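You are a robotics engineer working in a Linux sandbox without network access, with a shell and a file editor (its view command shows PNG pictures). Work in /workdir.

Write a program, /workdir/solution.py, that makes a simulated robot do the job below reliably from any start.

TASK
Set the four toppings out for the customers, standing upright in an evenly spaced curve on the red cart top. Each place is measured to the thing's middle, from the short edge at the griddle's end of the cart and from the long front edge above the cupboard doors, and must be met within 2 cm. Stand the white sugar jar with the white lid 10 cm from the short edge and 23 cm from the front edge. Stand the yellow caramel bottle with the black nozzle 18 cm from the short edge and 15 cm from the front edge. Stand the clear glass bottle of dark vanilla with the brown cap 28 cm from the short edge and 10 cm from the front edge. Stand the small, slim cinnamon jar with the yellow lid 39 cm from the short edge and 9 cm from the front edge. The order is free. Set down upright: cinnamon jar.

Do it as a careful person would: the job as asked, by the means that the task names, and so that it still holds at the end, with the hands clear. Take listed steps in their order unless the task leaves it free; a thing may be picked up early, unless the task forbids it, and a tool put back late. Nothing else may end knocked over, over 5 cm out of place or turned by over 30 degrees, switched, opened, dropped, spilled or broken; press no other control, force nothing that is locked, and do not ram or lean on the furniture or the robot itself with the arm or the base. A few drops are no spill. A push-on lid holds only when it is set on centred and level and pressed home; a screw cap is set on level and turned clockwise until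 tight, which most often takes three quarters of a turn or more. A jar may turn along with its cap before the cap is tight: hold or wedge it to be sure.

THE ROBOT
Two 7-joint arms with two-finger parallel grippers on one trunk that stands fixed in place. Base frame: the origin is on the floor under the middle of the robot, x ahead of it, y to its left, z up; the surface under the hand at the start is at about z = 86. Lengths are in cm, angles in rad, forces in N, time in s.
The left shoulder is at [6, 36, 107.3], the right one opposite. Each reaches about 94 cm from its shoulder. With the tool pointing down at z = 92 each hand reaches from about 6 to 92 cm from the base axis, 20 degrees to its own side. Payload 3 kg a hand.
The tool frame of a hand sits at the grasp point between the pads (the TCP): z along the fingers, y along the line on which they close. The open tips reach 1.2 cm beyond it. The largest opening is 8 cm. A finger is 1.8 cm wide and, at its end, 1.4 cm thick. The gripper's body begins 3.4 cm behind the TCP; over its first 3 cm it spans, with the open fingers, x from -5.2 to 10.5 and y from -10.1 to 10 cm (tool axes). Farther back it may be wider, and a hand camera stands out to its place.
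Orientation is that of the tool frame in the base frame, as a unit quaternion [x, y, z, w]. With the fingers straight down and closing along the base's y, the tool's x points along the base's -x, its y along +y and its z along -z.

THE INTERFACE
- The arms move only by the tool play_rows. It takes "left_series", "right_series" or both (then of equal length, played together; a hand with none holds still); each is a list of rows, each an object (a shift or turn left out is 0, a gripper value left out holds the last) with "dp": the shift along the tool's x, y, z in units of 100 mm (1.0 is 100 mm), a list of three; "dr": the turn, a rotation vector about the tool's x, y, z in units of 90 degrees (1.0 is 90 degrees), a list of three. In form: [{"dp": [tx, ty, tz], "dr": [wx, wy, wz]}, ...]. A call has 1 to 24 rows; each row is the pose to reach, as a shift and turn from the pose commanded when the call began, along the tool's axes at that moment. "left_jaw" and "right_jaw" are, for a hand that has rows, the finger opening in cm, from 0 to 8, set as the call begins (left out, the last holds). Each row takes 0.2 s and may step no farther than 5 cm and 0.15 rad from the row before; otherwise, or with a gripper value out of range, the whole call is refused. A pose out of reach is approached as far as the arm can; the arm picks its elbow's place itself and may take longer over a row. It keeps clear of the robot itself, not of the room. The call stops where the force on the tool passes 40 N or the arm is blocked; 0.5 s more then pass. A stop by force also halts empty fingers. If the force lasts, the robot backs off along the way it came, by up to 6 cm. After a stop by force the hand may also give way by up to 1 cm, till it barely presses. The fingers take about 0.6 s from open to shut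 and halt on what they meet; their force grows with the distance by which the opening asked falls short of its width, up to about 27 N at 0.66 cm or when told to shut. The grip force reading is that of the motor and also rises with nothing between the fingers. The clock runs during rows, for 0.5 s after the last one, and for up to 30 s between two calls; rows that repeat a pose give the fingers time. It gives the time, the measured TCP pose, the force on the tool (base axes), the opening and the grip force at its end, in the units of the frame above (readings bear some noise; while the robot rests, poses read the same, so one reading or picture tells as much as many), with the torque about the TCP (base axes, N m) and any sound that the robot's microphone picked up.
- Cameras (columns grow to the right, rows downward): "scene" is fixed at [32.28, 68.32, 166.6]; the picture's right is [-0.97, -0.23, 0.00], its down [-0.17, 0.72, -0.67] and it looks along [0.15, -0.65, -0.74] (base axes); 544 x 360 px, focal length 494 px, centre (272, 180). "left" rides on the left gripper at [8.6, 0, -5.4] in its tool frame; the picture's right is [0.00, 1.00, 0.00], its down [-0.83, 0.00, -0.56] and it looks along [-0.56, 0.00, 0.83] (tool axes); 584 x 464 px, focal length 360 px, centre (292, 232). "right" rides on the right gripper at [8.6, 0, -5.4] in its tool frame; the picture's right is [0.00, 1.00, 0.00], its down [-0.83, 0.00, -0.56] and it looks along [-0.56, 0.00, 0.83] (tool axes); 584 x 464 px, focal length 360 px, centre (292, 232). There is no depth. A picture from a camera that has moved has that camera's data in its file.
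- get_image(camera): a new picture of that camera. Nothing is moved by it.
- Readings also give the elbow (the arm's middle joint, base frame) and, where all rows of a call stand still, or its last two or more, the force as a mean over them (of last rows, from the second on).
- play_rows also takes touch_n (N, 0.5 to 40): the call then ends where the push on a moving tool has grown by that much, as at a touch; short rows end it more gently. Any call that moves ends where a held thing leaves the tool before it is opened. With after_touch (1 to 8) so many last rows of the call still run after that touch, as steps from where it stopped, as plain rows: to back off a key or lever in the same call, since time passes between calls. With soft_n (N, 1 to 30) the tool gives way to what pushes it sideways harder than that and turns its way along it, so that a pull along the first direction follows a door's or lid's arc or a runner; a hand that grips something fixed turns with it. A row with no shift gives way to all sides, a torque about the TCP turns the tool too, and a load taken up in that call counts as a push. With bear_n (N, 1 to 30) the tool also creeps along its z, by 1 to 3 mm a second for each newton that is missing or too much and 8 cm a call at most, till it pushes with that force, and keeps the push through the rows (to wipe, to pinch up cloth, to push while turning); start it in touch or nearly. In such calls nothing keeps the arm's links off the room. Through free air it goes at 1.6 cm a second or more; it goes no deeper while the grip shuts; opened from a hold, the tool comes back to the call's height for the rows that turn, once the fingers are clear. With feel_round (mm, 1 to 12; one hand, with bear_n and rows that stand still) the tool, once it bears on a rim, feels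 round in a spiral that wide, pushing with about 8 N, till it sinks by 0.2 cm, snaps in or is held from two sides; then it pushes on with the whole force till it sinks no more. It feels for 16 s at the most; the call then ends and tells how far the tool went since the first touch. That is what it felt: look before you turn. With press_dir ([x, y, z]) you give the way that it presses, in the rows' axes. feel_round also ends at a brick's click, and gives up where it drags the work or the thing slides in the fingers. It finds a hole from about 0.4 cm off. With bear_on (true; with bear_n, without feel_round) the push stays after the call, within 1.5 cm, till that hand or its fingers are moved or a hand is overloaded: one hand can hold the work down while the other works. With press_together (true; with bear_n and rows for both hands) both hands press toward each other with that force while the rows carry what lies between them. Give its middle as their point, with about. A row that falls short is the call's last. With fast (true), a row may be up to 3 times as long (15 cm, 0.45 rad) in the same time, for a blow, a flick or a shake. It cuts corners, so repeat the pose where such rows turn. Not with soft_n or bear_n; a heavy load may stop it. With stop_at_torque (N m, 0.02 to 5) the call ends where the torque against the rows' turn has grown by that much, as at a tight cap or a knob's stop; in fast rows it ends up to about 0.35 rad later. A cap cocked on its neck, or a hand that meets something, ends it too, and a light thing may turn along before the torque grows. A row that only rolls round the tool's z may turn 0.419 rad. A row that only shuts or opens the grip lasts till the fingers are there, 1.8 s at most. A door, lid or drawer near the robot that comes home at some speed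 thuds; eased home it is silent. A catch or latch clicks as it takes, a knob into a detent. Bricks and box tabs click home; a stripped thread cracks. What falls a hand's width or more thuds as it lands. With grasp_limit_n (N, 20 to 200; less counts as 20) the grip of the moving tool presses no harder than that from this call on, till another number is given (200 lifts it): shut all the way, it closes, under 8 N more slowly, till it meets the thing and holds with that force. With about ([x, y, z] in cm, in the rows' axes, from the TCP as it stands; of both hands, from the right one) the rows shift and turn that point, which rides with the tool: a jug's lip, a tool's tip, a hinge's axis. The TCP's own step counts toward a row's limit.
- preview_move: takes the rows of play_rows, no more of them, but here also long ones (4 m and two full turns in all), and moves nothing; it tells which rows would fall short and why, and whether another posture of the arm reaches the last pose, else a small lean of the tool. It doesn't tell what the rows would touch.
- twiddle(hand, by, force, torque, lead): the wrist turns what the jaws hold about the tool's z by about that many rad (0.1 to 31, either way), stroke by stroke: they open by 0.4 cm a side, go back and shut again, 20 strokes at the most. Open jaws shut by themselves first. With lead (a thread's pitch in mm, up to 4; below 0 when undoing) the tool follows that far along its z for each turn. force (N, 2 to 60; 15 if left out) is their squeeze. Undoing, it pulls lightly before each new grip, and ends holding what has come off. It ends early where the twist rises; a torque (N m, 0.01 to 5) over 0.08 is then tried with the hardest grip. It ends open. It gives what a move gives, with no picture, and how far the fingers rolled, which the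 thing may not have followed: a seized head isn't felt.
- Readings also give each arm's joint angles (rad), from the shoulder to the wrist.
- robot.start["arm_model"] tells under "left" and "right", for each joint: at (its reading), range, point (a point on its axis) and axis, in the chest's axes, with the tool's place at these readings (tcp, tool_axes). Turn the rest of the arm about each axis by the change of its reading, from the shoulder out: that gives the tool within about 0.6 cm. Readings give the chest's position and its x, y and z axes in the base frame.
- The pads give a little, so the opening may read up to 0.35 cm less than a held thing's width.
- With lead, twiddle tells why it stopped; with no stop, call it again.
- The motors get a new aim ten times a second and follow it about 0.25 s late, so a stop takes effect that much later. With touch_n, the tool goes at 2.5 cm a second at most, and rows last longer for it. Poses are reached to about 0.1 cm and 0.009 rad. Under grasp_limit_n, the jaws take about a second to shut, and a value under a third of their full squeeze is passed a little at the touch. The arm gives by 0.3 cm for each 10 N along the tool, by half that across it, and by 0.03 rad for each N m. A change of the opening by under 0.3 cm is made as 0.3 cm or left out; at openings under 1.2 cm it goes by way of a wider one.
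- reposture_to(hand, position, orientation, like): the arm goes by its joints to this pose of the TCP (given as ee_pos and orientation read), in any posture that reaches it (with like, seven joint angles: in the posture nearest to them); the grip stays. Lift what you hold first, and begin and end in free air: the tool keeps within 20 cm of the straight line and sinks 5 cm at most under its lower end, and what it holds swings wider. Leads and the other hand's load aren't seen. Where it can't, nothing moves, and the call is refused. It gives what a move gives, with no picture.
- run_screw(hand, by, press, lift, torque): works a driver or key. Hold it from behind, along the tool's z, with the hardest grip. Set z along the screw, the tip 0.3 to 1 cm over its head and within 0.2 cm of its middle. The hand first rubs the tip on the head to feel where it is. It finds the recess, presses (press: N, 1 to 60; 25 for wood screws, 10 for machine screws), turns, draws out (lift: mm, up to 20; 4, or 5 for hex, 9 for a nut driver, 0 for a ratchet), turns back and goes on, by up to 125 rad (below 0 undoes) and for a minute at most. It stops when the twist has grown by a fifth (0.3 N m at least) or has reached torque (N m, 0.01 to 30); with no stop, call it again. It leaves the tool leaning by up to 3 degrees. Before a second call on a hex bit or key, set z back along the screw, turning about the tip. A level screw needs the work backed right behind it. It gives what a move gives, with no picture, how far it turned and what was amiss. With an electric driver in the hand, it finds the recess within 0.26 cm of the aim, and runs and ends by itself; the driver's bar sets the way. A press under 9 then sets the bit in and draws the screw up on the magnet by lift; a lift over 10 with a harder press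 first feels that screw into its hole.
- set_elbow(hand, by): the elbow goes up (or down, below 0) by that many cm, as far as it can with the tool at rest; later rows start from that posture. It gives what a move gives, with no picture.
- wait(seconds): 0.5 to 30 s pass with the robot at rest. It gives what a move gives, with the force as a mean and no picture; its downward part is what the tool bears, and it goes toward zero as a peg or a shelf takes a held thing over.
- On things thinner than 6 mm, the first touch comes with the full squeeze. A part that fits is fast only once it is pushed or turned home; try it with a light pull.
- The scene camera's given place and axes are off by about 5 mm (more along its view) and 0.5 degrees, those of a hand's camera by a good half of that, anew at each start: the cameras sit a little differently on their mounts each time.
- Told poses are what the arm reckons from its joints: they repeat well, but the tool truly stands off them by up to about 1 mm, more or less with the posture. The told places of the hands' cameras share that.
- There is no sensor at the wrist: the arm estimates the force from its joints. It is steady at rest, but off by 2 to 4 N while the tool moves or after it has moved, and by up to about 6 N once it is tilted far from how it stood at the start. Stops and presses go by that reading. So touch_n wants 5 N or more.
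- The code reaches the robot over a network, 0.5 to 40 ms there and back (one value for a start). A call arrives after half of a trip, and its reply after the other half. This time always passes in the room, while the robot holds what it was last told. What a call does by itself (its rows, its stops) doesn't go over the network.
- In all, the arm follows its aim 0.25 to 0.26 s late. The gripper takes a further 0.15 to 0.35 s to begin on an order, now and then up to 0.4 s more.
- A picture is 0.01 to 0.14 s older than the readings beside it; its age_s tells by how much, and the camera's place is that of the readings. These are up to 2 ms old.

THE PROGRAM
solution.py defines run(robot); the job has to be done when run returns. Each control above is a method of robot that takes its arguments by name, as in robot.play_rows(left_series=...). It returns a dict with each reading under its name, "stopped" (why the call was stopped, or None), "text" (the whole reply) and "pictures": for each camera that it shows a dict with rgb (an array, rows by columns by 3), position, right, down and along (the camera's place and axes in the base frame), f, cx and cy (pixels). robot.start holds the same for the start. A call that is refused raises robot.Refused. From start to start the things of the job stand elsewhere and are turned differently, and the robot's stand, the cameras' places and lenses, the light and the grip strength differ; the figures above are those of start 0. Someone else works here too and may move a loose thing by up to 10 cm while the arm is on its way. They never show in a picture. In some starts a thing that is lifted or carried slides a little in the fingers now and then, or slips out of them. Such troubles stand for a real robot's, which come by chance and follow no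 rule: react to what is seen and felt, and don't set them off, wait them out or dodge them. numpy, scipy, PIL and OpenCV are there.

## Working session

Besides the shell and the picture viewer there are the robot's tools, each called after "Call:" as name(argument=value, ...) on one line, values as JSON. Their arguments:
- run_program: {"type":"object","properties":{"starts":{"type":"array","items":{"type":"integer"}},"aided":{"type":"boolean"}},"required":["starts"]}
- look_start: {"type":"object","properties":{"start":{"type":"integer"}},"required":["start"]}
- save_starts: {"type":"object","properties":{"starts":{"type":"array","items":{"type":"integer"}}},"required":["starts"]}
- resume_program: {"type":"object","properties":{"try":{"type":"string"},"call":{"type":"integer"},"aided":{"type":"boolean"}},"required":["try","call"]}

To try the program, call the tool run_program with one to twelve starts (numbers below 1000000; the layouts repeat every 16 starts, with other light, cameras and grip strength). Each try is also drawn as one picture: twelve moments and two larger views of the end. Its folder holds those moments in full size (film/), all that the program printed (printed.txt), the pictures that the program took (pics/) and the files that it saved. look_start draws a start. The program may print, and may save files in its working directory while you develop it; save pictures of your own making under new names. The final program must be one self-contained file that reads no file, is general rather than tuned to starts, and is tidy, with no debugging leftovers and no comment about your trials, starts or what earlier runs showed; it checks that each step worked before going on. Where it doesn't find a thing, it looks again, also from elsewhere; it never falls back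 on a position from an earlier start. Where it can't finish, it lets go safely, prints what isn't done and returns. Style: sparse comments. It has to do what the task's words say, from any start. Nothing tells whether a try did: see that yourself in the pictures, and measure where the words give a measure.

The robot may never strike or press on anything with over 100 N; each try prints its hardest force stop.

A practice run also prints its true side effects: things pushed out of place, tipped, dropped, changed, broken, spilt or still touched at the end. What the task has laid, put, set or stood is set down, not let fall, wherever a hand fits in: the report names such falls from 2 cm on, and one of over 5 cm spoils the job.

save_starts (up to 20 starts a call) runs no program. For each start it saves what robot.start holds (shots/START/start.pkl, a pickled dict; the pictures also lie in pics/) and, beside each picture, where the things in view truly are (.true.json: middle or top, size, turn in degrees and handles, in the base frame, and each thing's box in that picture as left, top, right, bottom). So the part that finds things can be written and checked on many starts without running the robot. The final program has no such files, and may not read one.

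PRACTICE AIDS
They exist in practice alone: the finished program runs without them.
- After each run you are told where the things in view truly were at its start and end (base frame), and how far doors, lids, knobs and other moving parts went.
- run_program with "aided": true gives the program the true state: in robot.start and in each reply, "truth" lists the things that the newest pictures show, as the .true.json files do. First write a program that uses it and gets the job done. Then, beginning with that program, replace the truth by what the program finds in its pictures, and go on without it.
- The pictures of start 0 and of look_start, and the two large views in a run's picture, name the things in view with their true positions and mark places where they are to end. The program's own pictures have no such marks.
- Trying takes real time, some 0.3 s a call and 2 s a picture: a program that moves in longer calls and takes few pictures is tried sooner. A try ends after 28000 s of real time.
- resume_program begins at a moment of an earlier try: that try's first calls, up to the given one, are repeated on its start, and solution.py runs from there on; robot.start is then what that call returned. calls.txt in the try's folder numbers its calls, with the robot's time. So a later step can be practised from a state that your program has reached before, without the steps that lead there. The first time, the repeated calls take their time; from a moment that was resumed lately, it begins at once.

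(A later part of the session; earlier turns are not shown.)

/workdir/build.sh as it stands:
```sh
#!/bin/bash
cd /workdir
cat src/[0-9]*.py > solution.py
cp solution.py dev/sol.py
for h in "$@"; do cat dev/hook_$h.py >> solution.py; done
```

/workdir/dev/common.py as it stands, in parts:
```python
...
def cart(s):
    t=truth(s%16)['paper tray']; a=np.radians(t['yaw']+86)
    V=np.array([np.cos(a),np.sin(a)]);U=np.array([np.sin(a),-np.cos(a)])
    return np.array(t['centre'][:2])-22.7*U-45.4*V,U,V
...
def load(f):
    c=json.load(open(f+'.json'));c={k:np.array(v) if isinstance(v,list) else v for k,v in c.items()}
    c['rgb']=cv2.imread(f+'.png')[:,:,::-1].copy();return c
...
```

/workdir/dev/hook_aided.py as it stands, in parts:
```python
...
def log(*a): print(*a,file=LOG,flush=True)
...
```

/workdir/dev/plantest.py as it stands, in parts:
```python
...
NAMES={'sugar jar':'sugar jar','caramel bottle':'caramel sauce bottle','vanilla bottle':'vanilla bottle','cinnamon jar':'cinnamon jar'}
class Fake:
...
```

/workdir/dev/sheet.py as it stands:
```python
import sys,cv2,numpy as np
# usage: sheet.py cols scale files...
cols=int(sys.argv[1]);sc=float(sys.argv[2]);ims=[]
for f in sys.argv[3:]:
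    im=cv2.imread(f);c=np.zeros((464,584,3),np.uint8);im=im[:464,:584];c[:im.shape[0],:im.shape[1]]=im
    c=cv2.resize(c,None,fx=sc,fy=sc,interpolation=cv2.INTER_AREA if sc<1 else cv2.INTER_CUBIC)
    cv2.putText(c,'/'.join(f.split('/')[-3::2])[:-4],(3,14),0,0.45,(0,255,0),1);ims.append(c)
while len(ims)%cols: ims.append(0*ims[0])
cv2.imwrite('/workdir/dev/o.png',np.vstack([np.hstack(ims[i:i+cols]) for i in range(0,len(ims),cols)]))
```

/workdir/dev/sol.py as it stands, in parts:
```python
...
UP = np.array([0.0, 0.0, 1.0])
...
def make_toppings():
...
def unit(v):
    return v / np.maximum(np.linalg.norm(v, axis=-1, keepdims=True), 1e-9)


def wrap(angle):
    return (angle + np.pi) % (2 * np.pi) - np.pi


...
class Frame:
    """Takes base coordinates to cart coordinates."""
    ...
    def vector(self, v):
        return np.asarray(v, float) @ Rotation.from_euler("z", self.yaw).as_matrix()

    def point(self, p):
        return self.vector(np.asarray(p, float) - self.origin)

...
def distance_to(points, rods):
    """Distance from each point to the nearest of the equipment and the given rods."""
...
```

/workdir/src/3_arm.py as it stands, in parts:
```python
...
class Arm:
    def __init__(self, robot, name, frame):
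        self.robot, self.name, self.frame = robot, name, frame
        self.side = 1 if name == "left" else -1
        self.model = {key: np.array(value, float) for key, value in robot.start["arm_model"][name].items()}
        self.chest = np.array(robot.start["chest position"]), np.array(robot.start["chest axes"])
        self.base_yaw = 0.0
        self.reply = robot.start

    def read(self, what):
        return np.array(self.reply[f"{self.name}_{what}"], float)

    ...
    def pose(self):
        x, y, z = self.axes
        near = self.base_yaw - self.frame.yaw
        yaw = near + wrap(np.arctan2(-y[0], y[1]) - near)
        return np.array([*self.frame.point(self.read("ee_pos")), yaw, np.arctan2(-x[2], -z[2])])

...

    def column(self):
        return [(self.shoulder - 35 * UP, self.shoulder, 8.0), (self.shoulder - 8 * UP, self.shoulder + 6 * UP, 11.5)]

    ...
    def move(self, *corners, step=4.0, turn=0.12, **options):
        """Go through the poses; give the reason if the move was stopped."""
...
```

```bash
cd /workdir
python3 - <<'E'
import glob,re
for d in sorted(glob.glob('runs/00[56]_*')):
    out=[];prev=None
    for l in open(d+'/log.txt'):
        if l.startswith('plan'): out.append('|'+l.split()[1][:3])
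        m=re.match(r'\s+(shut|lift|over|down) \[(.*?)\] (\d+)',l)
        if m:
            v=[float(x) for x in m[2].split()]
            if m[1]=='shut': z=v[2]
            elif abs(v[2]-z)>0.2 or int(m[3])>1: out.append(f'{m[1]}({v[0]},{v[1]},{v[2]-z:.1f},t{m[3]})')
    print(d[5:],*out)
E
grep state runs/006_start30/log.txt | sed 's/array//g'; grep -c reposture runs/00[56]*/log.txt | tr '\n' ' '
```

```text
005_start0 |van |car over(0.26,0.02,-3.0,t2) |car |sug |cin lift(-0.01,-0.13,-3.0,t0) over(-0.01,-0.13,-3.0,t0) |cin
005_start1 |cin |car |sug |van
005_start2 |cin |van |car |sug
006_start19 |van lift(-0.06,0.04,-3.1,t0) over(-0.06,0.04,-3.1,t0) |van |car |sug |cin
006_start20 |van |cin |car |van |sug
006_start22 |cin |van |car |sug
006_start23 |cin |car |van |sug
006_start25 |cin |van |car |sug
006_start27 |cin |car |van |sug
006_start30 |van |cin |car |van |sug
state [('sug', ([11.53, 56.57]), 0), ('car', ([ 6.79, 28.22]), 0), ('van', ([46.32,  8.21]), 0), ('cin', ([26.16, 16.9 ]), 0)]
state [('sug', ([11.53, 56.57]), 0), ('car', ([ 6.79, 28.22]), 0), ('van', ([51.97,  8.06]), 0), ('cin', ([26.16, 16.9 ]), 0)]
state [('sug', ([11.53, 56.57]), 0), ('car', ([ 6.79, 28.22]), 0), ('van', ([51.97,  8.06]), 0), ('cin', ([39.03,  8.98]), 0)]
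state [('sug', ([11.53, 56.57]), 0), ('car', ([18.1 , 15.21]), 0), ('van', ([51.97,  8.06]), 0), ('cin', ([39.03,  8.98]), 0)]
state [('sug', ([11.53, 56.57]), 0), ('car', ([18.1 , 15.21]), 0), ('van', ([28.07,  9.9 ]), 0), ('cin', ([39.03,  8.98]), 0)]
state [('sug', ([10.04, 23.13]), 0), ('car', ([18.1 , 15.21]), 0), ('van', ([28.07,  9.9 ]), 0), ('cin', ([39.03,  8.98]), 0)]
runs/005_start0/log.txt:0 runs/005_start1/log.txt:2 runs/005_start2/log.txt:1 runs/006_start19/log.txt:1 runs/006_start20/log.txt:0 runs/006_start22/log.txt:2 runs/006_start23/log.txt:0 runs/006_start25/log.txt:3 runs/006_start27/log.txt:1 runs/006_start30/log.txt:0 
```

```bash
cd /workdir/dev; cat > data.py <<'E'
from common import *
import glob,os
def runs(pat='00[56]_*'):
    for d in sorted(glob.glob('/workdir/runs/'+pat)):
        if not os.path.exists(d+'/meta.pkl'): continue
        meta=pickle.load(open(d+'/meta.pkl','rb'));fs=[f[:-4] for f in sorted(glob.glob(d+'/pics/*.png')) if '/000_' not in f]
        assert len(fs)==len(meta),(d,len(fs),len(meta))
        for m,f in zip(meta,fs): m['file']=f
        yield int(d.split('start')[-1]),meta
E
python3 sheet.py 5 0.62 $(python3 -c "
from data import *
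for s,meta in runs():
    print(meta[3]['file']+'.png', meta[4+(s%2)]['file']+'.png')")
```

```text
(no output)
```

View /workdir/dev/o.png

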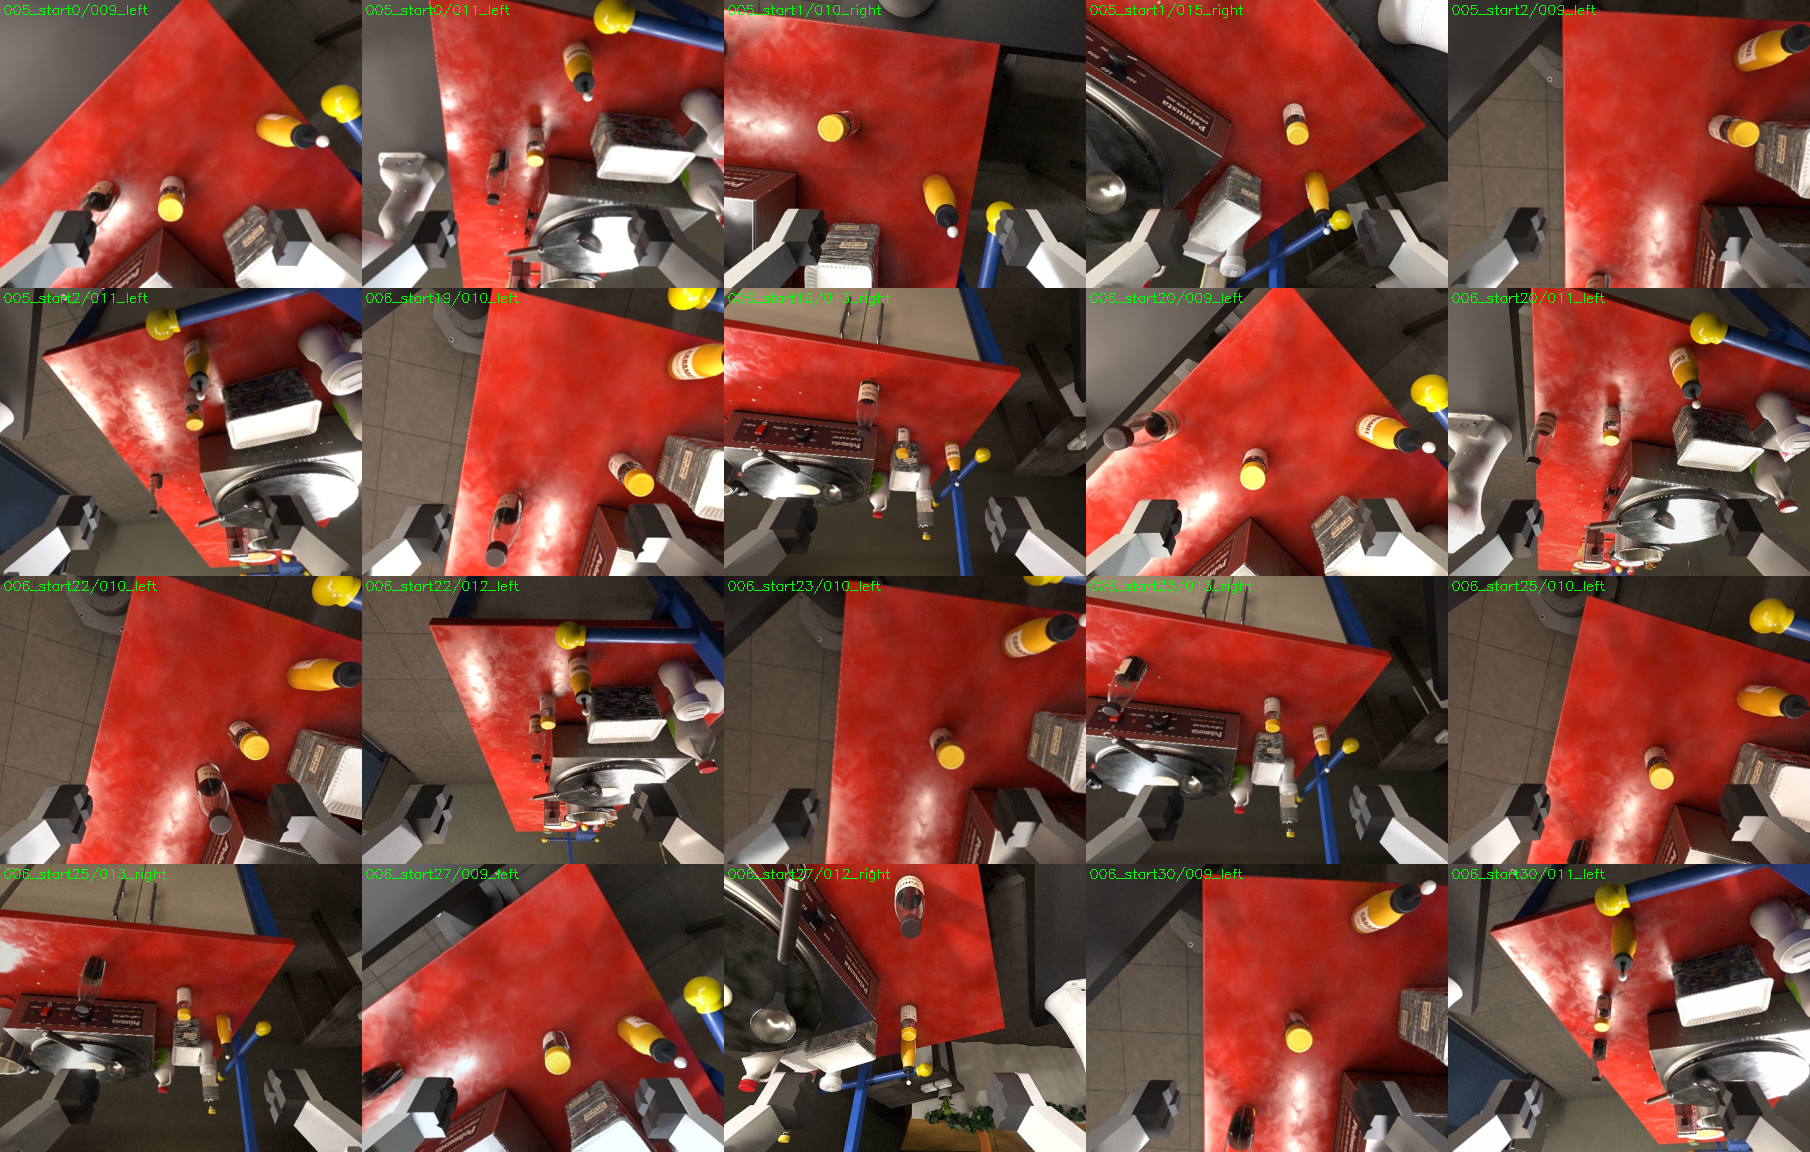

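```bash
cd /workdir; cat > src/2_vision.py <<'E'
def ramp(value, low, high):
    return np.clip((value - low) / (high - low), 0, 1)


def blur(image, sigma):
    return cv2.GaussianBlur(image, (0, 0), sigma)


COLOURS = ("red", "yellow", "white", "dark", "filled")


class View:
    """A picture as maps of colour classes and edge directions."""

    def __init__(self, picture, frame, hidden=()):
        self.picture, self.frame = picture, frame
        rgb = blur(np.asarray(picture["rgb"], np.float32), 0.9)
        r, g, b = cv2.split(rgb)
        self.rosy = r - g
        bright = rgb.max(2)
        yellowness = (np.minimum(r, g) - b) / (bright + 10)
        redness = (r - np.maximum(g, b)) / (bright + 15) - np.maximum(yellowness, 0)
        red, yellow = ramp(redness, 0.2, 0.45), ramp(yellowness, 0.2, 0.33)
        plain = (1 - red) * (1 - yellow) * ramp((b - r) / (bright + 15), 0.4, 0.25)
        self.colours = cv2.merge([red, yellow, plain * ramp(bright, 40, 90), plain * ramp(bright, 235, 130), plain])

        # Edge directions as doubled angles, so that clutter cancels and an outline adds up.
        tone = np.sqrt(rgb + 8)
        gx, gy = cv2.Scharr(tone, -1, 1, 0) / 32, cv2.Scharr(tone, -1, 0, 1) / 32
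        edges = np.dstack([(gy * gy - gx * gx).sum(2), -2 * (gx * gy).sum(2)])
        power = np.linalg.norm(edges, axis=2)
        peak = cv2.dilate(power, np.ones((5, 5), np.uint8))
        self.edges = edges / (np.sqrt(power * (peak + 0.04)) + 1e-6)[..., None]
        self.soft_edges = blur(self.edges, 2.2) * 1.7

        self.clear = np.ones(r.shape, np.float32)
        for *centre, radius in hidden:
            x, y, depth = self.relative(np.array(centre))
            if depth > 1:
                u, v = self.pixel(x / depth, y / depth)
                cv2.circle(self.clear, (int(u), int(v)), int(picture["f"] * radius / depth), 0, -1)

    @property
    def eye(self):
        return self.frame.point(self.picture["position"])

    @property
    def axes(self):
        return self.frame.vector([self.picture[key] for key in ("right", "down", "along")])

    def relative(self, points):
        return (points - self.eye) @ self.axes.T

    def pixel(self, x, y):
        return self.picture["cx"] - 0.5 + self.picture["f"] * x, self.picture["cy"] - 0.5 + self.picture["f"] * y

    def sample(self, image, relative):
        """Values of a map at a two-dimensional array of points in camera axes; zero outside the picture."""
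        depth = np.maximum(relative[..., 2], 0.01)
        u, v = self.pixel(relative[..., 0] / depth, relative[..., 1] / depth)
        return cv2.remap(image, np.float32(u).clip(-9, 9999), np.float32(v).clip(-9, 9999), cv2.INTER_LINEAR)


def find_corner(views):
    """Rough (x, y, yaw) of the red top's corner near the robot, or None."""
    grid = np.mgrid[-130:131, -130:131, 0:1][..., 0].transpose(1, 2, 0).astype(float)
    red = seen = 0
    for view in views:
        relative = view.relative(grid)
        clear = view.sample(view.clear, relative)
        red, seen = red + clear * view.sample(view.colours[..., 0], relative), seen + clear
    red = red / (seen + 0.3)
    x, y = np.mgrid[-60:61, -60:61]
    inside = (x > 0) & (y > 0)
    stencil = np.float32(inside & ((x < 15) | (y < 25))) - 2.5 * np.float32(~inside & (x > -15) & (y > -15))
    best = (0.0, None)
    for degrees in range(0, 360, 2):
        turned = cv2.warpAffine(stencil, cv2.getRotationMatrix2D((60, 60), degrees, 1), stencil.shape)
        score = cv2.filter2D(red, -1, turned, borderType=cv2.BORDER_CONSTANT) / turned.clip(0).sum()
        score[np.linalg.norm(grid, axis=2) > 85] = 0
        at = np.unravel_index(score.argmax(), score.shape)
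        if score[at] > best[0]:
            best = (score[at], (*grid[at][:2], np.radians(degrees)))
    return best[1] if best[0] > 0.25 else None


def fit_corner(views, reach):
    """Correction (x, y, yaw) that lays the frame on the top's two edges, or None."""
    along, across = np.arange(3.0, 75.0, 0.5), np.arange(-reach, reach, 0.04)
    equations = [[], []]
    for view, edge in itertools.product(views, (0, 1)):
        if view.eye[edge] < 1:  # from outside, the top's red flank would be taken for it
            continue
        points = np.zeros((len(along), len(across), 3))
        points[..., edge], points[..., 1 - edge] = across, along[:, None]
        relative = view.relative(points)
        rise = ndimage.gaussian_filter1d(view.sample(view.rosy, relative), 3, order=1)
        red, clear = view.sample(view.colours[..., 0], relative), view.sample(view.clear, relative)
        for i, k in enumerate(rise.argmax(1)):
            if (15 < k < len(across) - 15 and clear[i, k - 15:k + 15].min() > 0.99
                    and red[i, k + 10] - red[i, k - 10] > 0.6):
                equations[edge].append((0, 1, along[i], across[k]) if edge else (1, 0, -along[i], across[k]))
    if min(map(len, equations)) < 25:
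        return None
    table = np.vstack(equations)
    fit = np.zeros(3)
    for loss, scale in (("soft_l1", 0.3), ("cauchy", 0.4)):
        fit = least_squares(lambda p: table[:, :3] @ p - table[:, 3], fit, loss=loss, f_scale=scale).x
    agree = np.abs(table[:, :3] @ fit - table[:, 3]) < 0.7
    return fit if table[agree, :2].sum(0).min() >= 25 else None


def appearance(thing, out, up):
    """What an eye sees of a topping, for eyes `out` from its axis and `up` from its foot.

    In axes x toward the eye and z along the topping: outline points with tangents and weights,
    then surface points with colours and weights.
    """
    out, up = out[:, None], up[:, None]
    profile = [(0.0, 0.0, thing.bands[0][4])]
    for low, high, r0, r1, colour in thing.bands:
        if abs(r0 - profile[-1][1]) > 0.2:
            profile.append((low, r0, colour if r0 > profile[-1][1] else profile[-1][2]))
        profile.append((high, r1, colour))
    profile.append((thing.height, 0.0, profile[-1][2]))
    faces = list(zip(profile, profile[1:]))

    def facing(face, angle):
        (h0, r0, _), (h1, r1, _) = face
        lean = ((h1 - h0) * (out * np.cos(angle) - r0) - (r1 - r0) * (up - h0)) / np.hypot(h1 - h0, r1 - r0)
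        return lean / np.hypot(out, up - h0)

    def gather(*parts):
        return np.stack(np.broadcast_arrays(out, *parts)[1:], -1)

    outline, surface = [], []
    ring = np.linspace(-np.pi, np.pi, 20, endpoint=False) + np.pi / 20
    for below, above in zip(faces, faces[1:]):
        h, r, colour = below[1]
        a, b = facing(below, ring) > 0, facing(above, ring) > 0
        crease = 1.0 if colour != above[1][2] and "clear" != above[1][2] else 0.5 * (above[1][0] == h)
        weight = np.where(a != b, 1.0, crease * (a & b)) * min(r, 1.5) * (0.15 if h == 0 else 0.4)
        outline.append(gather(r * np.cos(ring), r * np.sin(ring), h, weight, -np.sin(ring), np.cos(ring), 0))
    for face in faces:
        (h0, r0, _), (h1, r1, colour) = face
        share = np.array([0.17, 0.5, 0.83])
        h, r = h0 + share * (h1 - h0), r0 + share * (r1 - r0)
        if h1 > h0:
            slope = (r1 - r0) / (h1 - h0)
            cos = np.clip((r0 + slope * (up - h0)) / np.maximum(out, 0.01), -1, 1)
            weight = (np.abs(cos) < 1) * min(h1 - h0, 3.5) / 3 * out / np.hypot(out, up - h)
            for sin in (np.sqrt(1 - cos ** 2), -np.sqrt(1 - cos ** 2)):
                outline.append(gather(r * cos, r * sin, h, weight, slope * cos, slope * sin, 1))
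        if colour != "clear":
            angle = np.array([0, 0.7, -0.7, 2.1, -2.1])
            area = np.sqrt(np.hypot(h1 - h0, r1 - r0) * r[1])
            surface.append(gather(r[1] * np.cos(angle), r[1] * np.sin(angle), h[1],
                                  area * np.maximum(facing(face, angle), 0), COLOURS.index(colour)))

    tables = np.concatenate(outline, 1), np.concatenate(surface, 1)
    for table in tables:
        x, y, z = table[..., 0], table[..., 1], table[..., 2]
        for h, r, _ in profile[1:-1]:
            share = (h - z) / np.where(up == z, 1e-6, up - z)
            table[..., 3] *= ~((share > 1e-4) & (np.hypot(x + share * (out - x), y - share * y) < r - 0.1))
    return [np.float32(table[:, table[..., 3].any(0)]) for table in tables]


def match(thing, view, feet, axes, soft=False):
    """How well the topping fits the view at each (foot, axis), and how much of it the view would show."""
    axes = np.broadcast_to(axes, feet.shape)
    sight = view.eye - feet
    up = (sight * axes).sum(1)
    toward = sight - up[:, None] * axes
    eyes = np.column_stack([np.linalg.norm(toward, axis=1), up])
    cell = 3.0 if soft else 0.5
    eyes, which = np.unique(np.round(eyes / cell) * cell, axis=0, return_inverse=True)
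    outline, surface = (table[which.ravel()] for table in appearance(thing, *eyes.T))
    basis = np.float32(np.stack([unit(toward), np.cross(axes, unit(toward)), axes], 1) @ view.axes.T)
    origin = np.float32(view.relative(feet))[:, None]

    points, tangents = origin + outline[..., :3] @ basis, outline[..., 4:] @ basis
    tx = tangents[..., 0] * points[..., 2] - tangents[..., 2] * points[..., 0]
    ty = tangents[..., 1] * points[..., 2] - tangents[..., 2] * points[..., 1]
    edges = view.sample(view.soft_edges if soft else view.edges, points)
    aligned = (edges[..., 0] * (tx * tx - ty * ty) + edges[..., 1] * 2 * tx * ty) / (tx * tx + ty * ty + 1e-6)
    weight = outline[..., 3] * view.sample(view.clear, points)
    shown = weight.sum(1) / (outline[..., 3].sum(1) + 1e-6)
    shape = (weight * aligned).sum(1) / (weight.sum(1) + 1.0)

    points = origin + surface[..., :3] @ basis
    hue = np.take_along_axis(view.sample(view.colours, points), surface[..., 4:].astype(int), 2)[..., 0]
    weight = surface[..., 3] * view.sample(view.clear, points)
    tint = (weight * hue).sum(1) / (weight.sum(1) + 0.1)
    return np.maximum(shape, 0) * ramp(tint, 0.35, 0.8), ramp(shown, 0.4, 0.9)


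def evidence(thing, views, feet, axes, soft=False):
    """The fit over all views that show each (foot, axis)."""
    axes = np.broadcast_to(axes, feet.shape)
    total, count = np.zeros((2, len(feet)))
    for view, part in itertools.product(views, np.array_split(np.arange(len(feet)), len(feet) // 4000 + 1)):
        fit, shown = match(thing, view, feet[part], axes[part], soft)
        shown = shown * np.minimum(1, 55 / np.linalg.norm(view.eye - feet[part], axis=1)) ** 2
        total[part] += fit * shown
        count[part] += shown
    return total / np.maximum(count, 1) ** 0.8


def refine(thing, views, foot, axis, reach=0.8):
    """The best fit near (foot, axis), as (score, foot, axis)."""
    lying = axis[2] < 0.5
    for span, soft in ((reach, True), (0.4, False), (0.1, False)):
        steps = np.linspace(-span, span, 2 * max(3, int(span / 0.15)) + 1)
        dx, dy, turn = (part.ravel() for part in np.meshgrid(steps, steps, steps[::2] * 0.2 if lying else 0.0))
        axes = Rotation.from_rotvec(np.outer(turn, UP)).apply(axis)
        feet = foot + np.column_stack([dx, dy, 0 * dx]) + (axis - axes) * thing.height / 2
        scores = evidence(thing, views, feet, axes, soft)
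        best = (scores - 1e-4 * np.hypot(dx, dy)).argmax()
        foot, axis = feet[best], axes[best]
    return scores[best], foot, axis


def search(thing, views, lying=False, keep=4):
    """The best fits anywhere on the free top, as (score, foot, axis), best first."""
    step = 1.2 if lying else 0.6
    middles = np.mgrid[1:80:step, 1:72:step, 0:1].reshape(3, -1).T + thing.radius * UP
    middles = middles[distance_to(middles, []) > thing.radius - 1.2]
    if lying:
        heading = np.radians(np.arange(0, 360, 12))
        axes = np.tile(np.column_stack([np.cos(heading), np.sin(heading), 0 * heading]), (len(middles), 1))
        middles = np.repeat(middles, len(heading), 0)
        feet = middles - axes * thing.height / 2
    else:
        feet, axes = middles * (1, 1, 0), np.tile(UP, (len(middles), 1))
    scores = evidence(thing, views, feet, axes, soft=True)
    found = []
    for _ in range(keep):
        best = scores.argmax()
        found.append(refine(thing, views, feet[best], axes[best], 0.6 * step))
        scores[(np.linalg.norm(middles - middles[best], axis=1) < 2.5) & (axes @ axes[best] > 0.8)] = -1
    return sorted(found, key=lambda fit: -fit[0])


E
python3 - <<'E'
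p='src/3_arm.py';s=open(p).read()
s=s.replace("    def column(self):",'''    def fingers(self):
        """Spheres (x, y, z, radius) that cover the fingers in the hand's own pictures."""
        balls = np.array([(0, side * (self.gap / 2 + y), z, r) for side in (-1, 1)
                          for y, z, r in ((0.5, 0.4, 1.3), (0.9, -1.0, 1.4), (1.5, -2.3, 1.6), (1.7, -3.2, 1.6))])
        return np.column_stack([self.pose[:3] + balls[:, :3] @ self.axes, balls[:, 3]])

    def column(self):''')
open(p,'w').write(s)
E
./build.sh; cat > dev/vt.py <<'E'
import sys,time
from data import *
from sol import *
from plantest import Fake,NAMES
np.set_printoptions(precision=2,suppress=True,linewidth=200)
def trueframe(s):
    fr=Frame();o,U,V=cart(s);fr.move(*o,np.arctan2(U[1],U[0]));return fr
_F={}
def view(s,m,fr):
    hid=()
    if m['cam']!='scene':
        if s%16 not in _F: _F[s%16]=Fake(s%16)
        a=Arm(_F[s%16],m['cam'],fr);a.reply=m['replies'][m['cam']=='right'];hid=a.fingers()
    return View(load(m['file']),fr,hid)
def tfoot(m,t,fr): return fr.point(m['truth'][NAMES[t.name]]['centre'])*(1,1,0)
E
cat > dev/v1.py <<'E'
from vt import *
for s,meta in runs():
    t0=time.time();fr=Frame();vs=[view(s,m,fr) for m in meta[:7]];tf=trueframe(s)
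    c=find_corner(vs[:3]);fr.move(*c);e0=np.r_[tf.point(fr.origin)[:2],np.degrees(wrap(fr.yaw-tf.yaw))]
    for reach in (5,2): fr.move(*fit_corner([v for v,m in zip(vs,meta) if m['cam']!='scene'],reach))
    e1=np.r_[tf.point(fr.origin)[:2],np.degrees(wrap(fr.yaw-tf.yaw))];t1=time.time()
    out=[];vs=[view(s,m,tf) for m in meta[:7]]
    for t in make_toppings():
        f=search(t,vs);tr=tfoot(meta[6],t,tf);bad=[x[0] for x in f if np.linalg.norm(x[1]-tr)>2]
        out.append(f'{t.name[:3]} {f[0][0]:.2f}/{max(bad+[0]):.2f} e{np.linalg.norm(f[0][1]-tr):.2f}')
    print(s,e0,e1,*out,f'{t1-t0:.1f}s {time.time()-t1:.1f}s',flush=True)
E
cd dev; OMP_NUM_THREADS=1 python3 v1.py
```

```text
0 [-2. -1. -2.] [ 0.9  -0.87 -0.1 ] sug 0.35/0.15 e0.34 car 0.54/0.04 e0.30 van 0.41/0.21 e0.56 cin 0.53/0.11 e0.32 1.0s 2.4s
1 [-2. -1. -2.] [ 0.48 -0.43 -0.15] sug 0.41/0.11 e0.28 car 0.57/0.16 e0.08 van 0.45/0.17 e0.34 cin 0.59/0.14 e0.07 1.0s 2.3s
2 [-2.12 -1.62  1.  ] [ 0.52 -0.41  0.32] sug 0.40/0.12 e0.67 car 0.43/0.04 e0.15 van 0.53/0.19 e0.51 cin 0.60/0.13 e0.07 1.0s 2.3s
19 [-1.41 -3.18  1.  ] [ 0.94 -0.75 -0.17] sug 0.39/0.18 e0.38 car 0.35/0.06 e0.50 van 0.43/0.19 e0.52 cin 0.55/0.17 e0.56 1.0s 2.4s
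20 [-2. -3.  2.] [ 0.68 -0.67  0.08] sug 0.31/0.17 e0.24 car 0.46/0.06 e0.20 van 0.47/0.22 e0.19 cin 0.62/0.17 e0.04 1.1s 2.5s
22 [-0.71 -1.76 -1.  ] [ 0.65 -0.99  0.11] sug 0.34/0.11 e0.26 car 0.34/0.07 e0.20 van 0.38/0.21 e0.14 cin 0.52/0.15 e0.22 1.0s 2.2s
23 [ 0.   -2.33  1.  ] [ 0.68 -0.44  0.12] sug 0.48/0.20 e0.16 car 0.49/0.05 e0.22 van 0.38/0.19 e0.30 cin 0.62/0.22 e0.08 1.0s 2.3sTraceback (most recent call last):
  File "/workdir/dev/v1.py", line 5, in <module>
    for reach in (5,2): fr.move(*fit_corner([v for v,m in zip(vs,meta) if m['cam']!='scene'],reach))
                        ~~~~~~~^^^^^^^^^^^^^^^^^^^^^^^^^^^^^^^^^^^^^^^^^^^^^^^^^^^^^^^^^^^^^^^^^^^^^
TypeError: sol.Frame.move() argument after * must be an iterable, not NoneType
```

```bash
cd /workdir/dev; cat > v2.py <<'E'
from vt import *
along, across = np.arange(3.0, 75.0, 0.5), np.arange(-2.5, 2.5, 0.04)
ALL=[[],[]]
for s,meta in runs():
    tf=trueframe(s);res={}
    for m in meta:
        if m['cam']=='scene': continue
        v=view(s,m,tf)
        for edge in (0,1):
            if v.eye[edge]<1: continue
            points = np.zeros((len(along), len(across), 3))
            points[..., edge], points[..., 1 - edge] = across, along[:, None]
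            rel=v.relative(points);rise = ndimage.gaussian_filter1d(v.sample(v.rosy, rel), 3, order=1)
            red, clear = v.sample(v.colours[..., 0], rel), v.sample(v.clear, rel)
            for i,k in enumerate(rise.argmax(1)):
                if 15<k<len(across)-15 and clear[i,k-15:k+15].min()>.99 and red[i,k+10]-red[i,k-10]>.6 and np.linalg.norm(rel[i,k])<60:
                    ALL[edge].append((along[i],across[k]));res.setdefault((m['cam'][0],edge),[]).append(across[k])
    print(s,{k:round(float(np.median(x)),2) for k,x in sorted(res.items())})
for e in (0,1):
    a=np.array(ALL[e]);print(e,[(b,round(float(np.median(a[(a[:,0]//10==b//10),1])),2)) for b in range(0,70,10)])
E
python3 v2.py
```

```text
0 {('l', 0): 0.78, ('l', 1): -0.34, ('r', 0): 0.82, ('r', 1): -1.02}
1 {('r', 0): 0.62, ('r', 1): -0.26}
2 {('l', 0): 0.78, ('l', 1): -0.26, ('r', 0): 0.66, ('r', 1): -0.42}
19 {('l', 0): 0.58, ('l', 1): -0.66, ('r', 0): 0.7, ('r', 1): -0.62}
20 {('l', 0): 0.58, ('l', 1): -0.66, ('r', 0): 0.54, ('r', 1): -0.42}
22 {('l', 0): 0.38, ('l', 1): -0.74}
23 {('l', 0): 0.62, ('l', 1): -0.42, ('r', 0): 0.78}
25 {('l', 0): 0.66, ('l', 1): -0.62, ('r', 0): 1.26, ('r', 1): -0.46}
27 {('l', 0): 0.54, ('l', 1): -0.46, ('r', 0): 0.7, ('r', 1): -0.22}
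30 {('l', 0): 0.82, ('l', 1): -0.06, ('r', 0): 0.26, ('r', 1): -0.42}
0 [(0, 0.62), (10, 0.62), (20, 0.64), (30, 0.66), (40, 0.7), (50, 0.7), (60, 0.7)]
1 [(0, -0.62), (10, -0.5), (20, -0.42), (30, -0.42), (40, -0.46), (50, -0.46), (60, -0.46)]
```

```bash
cd /workdir && cat build.sh && cat src/1_model.py
```

```text
#!/bin/bash
cd /workdir
cat src/[0-9]*.py > solution.py
cp solution.py dev/sol.py
for h in "$@"; do cat dev/hook_$h.py >> solution.py; done
"""Stand four toppings in a curve on the crepe cart.

All planning is in the cart frame (cm): the origin is the top's corner at the griddle's end,
x runs along the front edge, y along the short edge and z up.
A pose is (x, y, z, yaw, tilt): the fingers lean by tilt from straight down toward the heading yaw.
"""
import itertools
from dataclasses import dataclass

import cv2
import numpy as np
from scipy import ndimage
from scipy.optimize import least_squares
from scipy.spatial.transform import Rotation

TOP_HEIGHT = 86.0
UP = np.array([0.0, 0.0, 1.0])
PLACED_WITHIN = 1.0
TRAVEL_HEIGHT = 25.0
CARRY_HEIGHTS = (3.0, 4.5, 8.0, 14.5, 19.0)
LOOK_BACK = 13.0
READY_BACK = 5.0
MIN_CLEARANCE = 0.3


@dataclass(eq=False)
class Topping:
    name: str
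    goal: tuple
    bands: tuple  # from the foot up: (lower height, upper height, lower radius, upper radius, colour)
    grip_width: float
    grips: list  # (tilt in degrees, height of the TCP), best first
    foot: np.ndarray = None
    axis: np.ndarray = None

    @property
    def radius(self):
        return max(band[2] for band in self.bands)

    @property
    def height(self):
        return self.bands[-1][1]

    @property
    def opening(self):
        return min(8.0, self.grip_width + 3.5)

    @property
    def upright(self):
        return self.axis[2] > 0.9

    @property
    def miss(self):
        return float(np.linalg.norm(self.foot[:2] - self.goal))

    def rods(self):
        return [(self.foot + low * self.axis, self.foot + high * self.axis, max(r0, r1))
                for low, high, r0, r1, _ in self.bands]

    def balls(self):
        """Heights and radii of spheres that fill the topping."""
        heights = np.arange(1.5, self.height, 1.5)
        return heights, np.interp(heights, np.ravel([b[:2] for b in self.bands]),
                                  np.ravel([b[2:4] for b in self.bands]))


def make_toppings():
    tilts = (0, 15, -15, 30, -30, 45, -45)
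    return [
        Topping("sugar jar", (10.0, 23.0),
                ((0.0, 4.0, 3.2, 3.2, "white"), (4.0, 7.0, 3.2, 2.4, "white"),
                 (7.0, 11.9, 2.4, 2.6, "white"), (11.9, 14.6, 3.35, 3.35, "white")),
                6.7, [(0, 13.0), (12, 13.0), (-12, 13.0), (24, 13.2), (-24, 13.2), (-35, 13.7), (35, 13.7), (-45, 14.2)]),
        # The nozzle has to pass beside the gripper's body, so this bottle is only held aslant.
        Topping("caramel bottle", (18.0, 15.0),
                ((0.0, 7.3, 2.45, 2.45, "yellow"), (7.3, 11.6, 2.35, 1.55, "yellow"),
                 (11.6, 12.7, 1.65, 1.65, "dark"), (12.7, 15.7, 0.55, 0.3, "dark"),
                 (15.7, 16.8, 0.55, 0.55, "white")),
                3.3, [(-45, 11.9), (48, 11.9), (-55, 11.7), (58, 11.7)]),
        Topping("vanilla bottle", (28.0, 10.0),
                ((0.0, 6.0, 2.5, 2.5, "filled"), (6.0, 9.5, 2.5, 2.45, "clear"),
                 (9.5, 14.1, 2.45, 1.3, "clear"), (14.1, 15.7, 1.45, 1.45, "dark")),
                2.9, [(tilt, 14.7) for tilt in tilts]),
        Topping("cinnamon jar", (39.0, 9.0),
                ((0.0, 7.0, 2.15, 2.15, "filled"), (7.0, 8.5, 2.15, 1.8, "clear"),
                 (8.5, 10.3, 1.95, 1.95, "yellow")),
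                3.9, [(tilt, 9.2) for tilt in tilts]),
    ]


# The cart's fittings and cooking equipment: boxes as (low corner, high corner), rods as (end, end, radius).
EQUIPMENT_BOXES = {
    "griddle": ((35.0, 26.8, 0.0), (78.2, 70.2, 13.8)),
    "griddle controls": ((52.5, 24.3, 4.0), (72.0, 27.0, 10.5)),
    "paper trays": ((17.2, 36.0, 0.0), (28.2, 54.8, 12.6)),
    "napkins": ((10.3, 61.6, 0.0), (24.2, 75.5, 4.5)),
}
EQUIPMENT_RODS = {
    "post": ((-1.9, 53.5, -10.0), (-1.9, 58.0, 100.0), 2.3),
    "rail": ((-1.8, 28.5, 7.3), (-1.8, 82.0, 7.3), 1.6),
    "rail knob": ((-1.8, 26.0, 7.5), (-1.8, 32.0, 7.5), 2.6),
    "hot plate": ((56.5, 48.6, 13.0), (56.5, 48.6, 16.4), 20.5),
    "ladle": ((65.5, 19.0, 17.3), (44.0, 45.0, 19.0), 2.8),
    "batter pot": ((93.0, 44.0, 0.0), (93.0, 44.0, 22.0), 15.0),
    "syrup jug": ((29.7, 68.5, 0.0), (29.7, 68.5, 20.5), 5.2),
    "oil bottle": ((6.3, 76.0, 0.0), (6.3, 76.0, 28.0), 4.4),
}


class Retry(Exception):
    """A step did not work; look again and plan anew."""


def unit(v):
    return v / np.maximum(np.linalg.norm(v, axis=-1, keepdims=True), 1e-9)


def wrap(angle):
    return (angle + np.pi) % (2 * np.pi) - np.pi


def tool_axes(pose):
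    """The tool's x, y and z as the rows of a matrix."""
    c, s = np.cos(pose[..., 3]), np.sin(pose[..., 3])
    ct, st = np.cos(pose[..., 4]), np.sin(pose[..., 4])
    rows = [-c * ct, -s * ct, -st, -s, c, 0 * c, c * st, s * st, -ct]
    return np.stack(rows, -1).reshape(pose.shape[:-1] + (3, 3))


def shifted(pose, by):
    moved = np.array(pose, float)
    moved[..., :3] += by
    return moved


def backed(pose, distance):
    return shifted(pose, -distance * tool_axes(pose)[..., 2, :])


def raised(pose, height=TRAVEL_HEIGHT):
    return shifted(pose, np.maximum(height - pose[..., 2:3], 0) * UP)


def densify(corners, step, turn):
    """Poses along a polyline of poses (or of batches of them), without the first."""
    corners = np.broadcast_arrays(*corners)
    poses = []
    for a, b in zip(corners, corners[1:]):
        span = max(np.linalg.norm((b - a)[..., :3], axis=-1).max() / step,
                   np.linalg.norm((b - a)[..., 3:], axis=-1).max() / turn)
        count = max(1, int(np.ceil(span)))
        poses += [a + (b - a) * k / count for k in range(1, count + 1)]
    return np.array(poses)


class Frame:
    """Takes base coordinates to cart coordinates."""

    def __init__(self):
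        self.origin = TOP_HEIGHT * UP
        self.yaw = 0.0

    def vector(self, v):
        return np.asarray(v, float) @ Rotation.from_euler("z", self.yaw).as_matrix()

    def point(self, p):
        return self.vector(np.asarray(p, float) - self.origin)

    def move(self, x, y, yaw):
        self.origin = self.origin + Rotation.from_euler("z", self.yaw).apply([x, y, 0.0])
        self.yaw = wrap(self.yaw + yaw)


def distance_to(points, rods):
    """Distance from each point to the nearest of the equipment and the given rods."""
    x, y, z = np.ascontiguousarray(np.moveaxis(points, -1, 0), np.float32)
    nearest = np.full(x.shape, np.inf, np.float32)
    for low, high in EQUIPMENT_BOXES.values():
        gaps = [np.maximum(np.maximum(a - c, c - b), 0) for a, b, c in zip(low, high, (x, y, z))]
        nearest = np.minimum(nearest, sum(gap * gap for gap in gaps))
    for a, b, radius in [*EQUIPMENT_RODS.values(), *rods]:
        a, b = np.float32(a), np.float32(b)
        way, middle = unit(b - a), (a + b) / 2
        dx, dy, dz = x - middle[0], y - middle[1], z - middle[2]
        along = dx * way[0] + dy * way[1] + dz * way[2]
        across = np.sqrt(np.maximum(dx * dx + dy * dy + dz * dz - along * along, 0))
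        nearest = np.minimum(nearest, np.maximum(np.abs(along) - np.linalg.norm(b - a) / 2, 0) ** 2
                             + np.maximum(across - float(radius), 0) ** 2)
    return np.sqrt(nearest)


def crowding(clearance):
    """Cost of passing something at this clearance."""
    return np.where(clearance < MIN_CLEARANCE, np.inf, 12 * np.exp(-np.maximum(clearance, 0) / 1.1))
```

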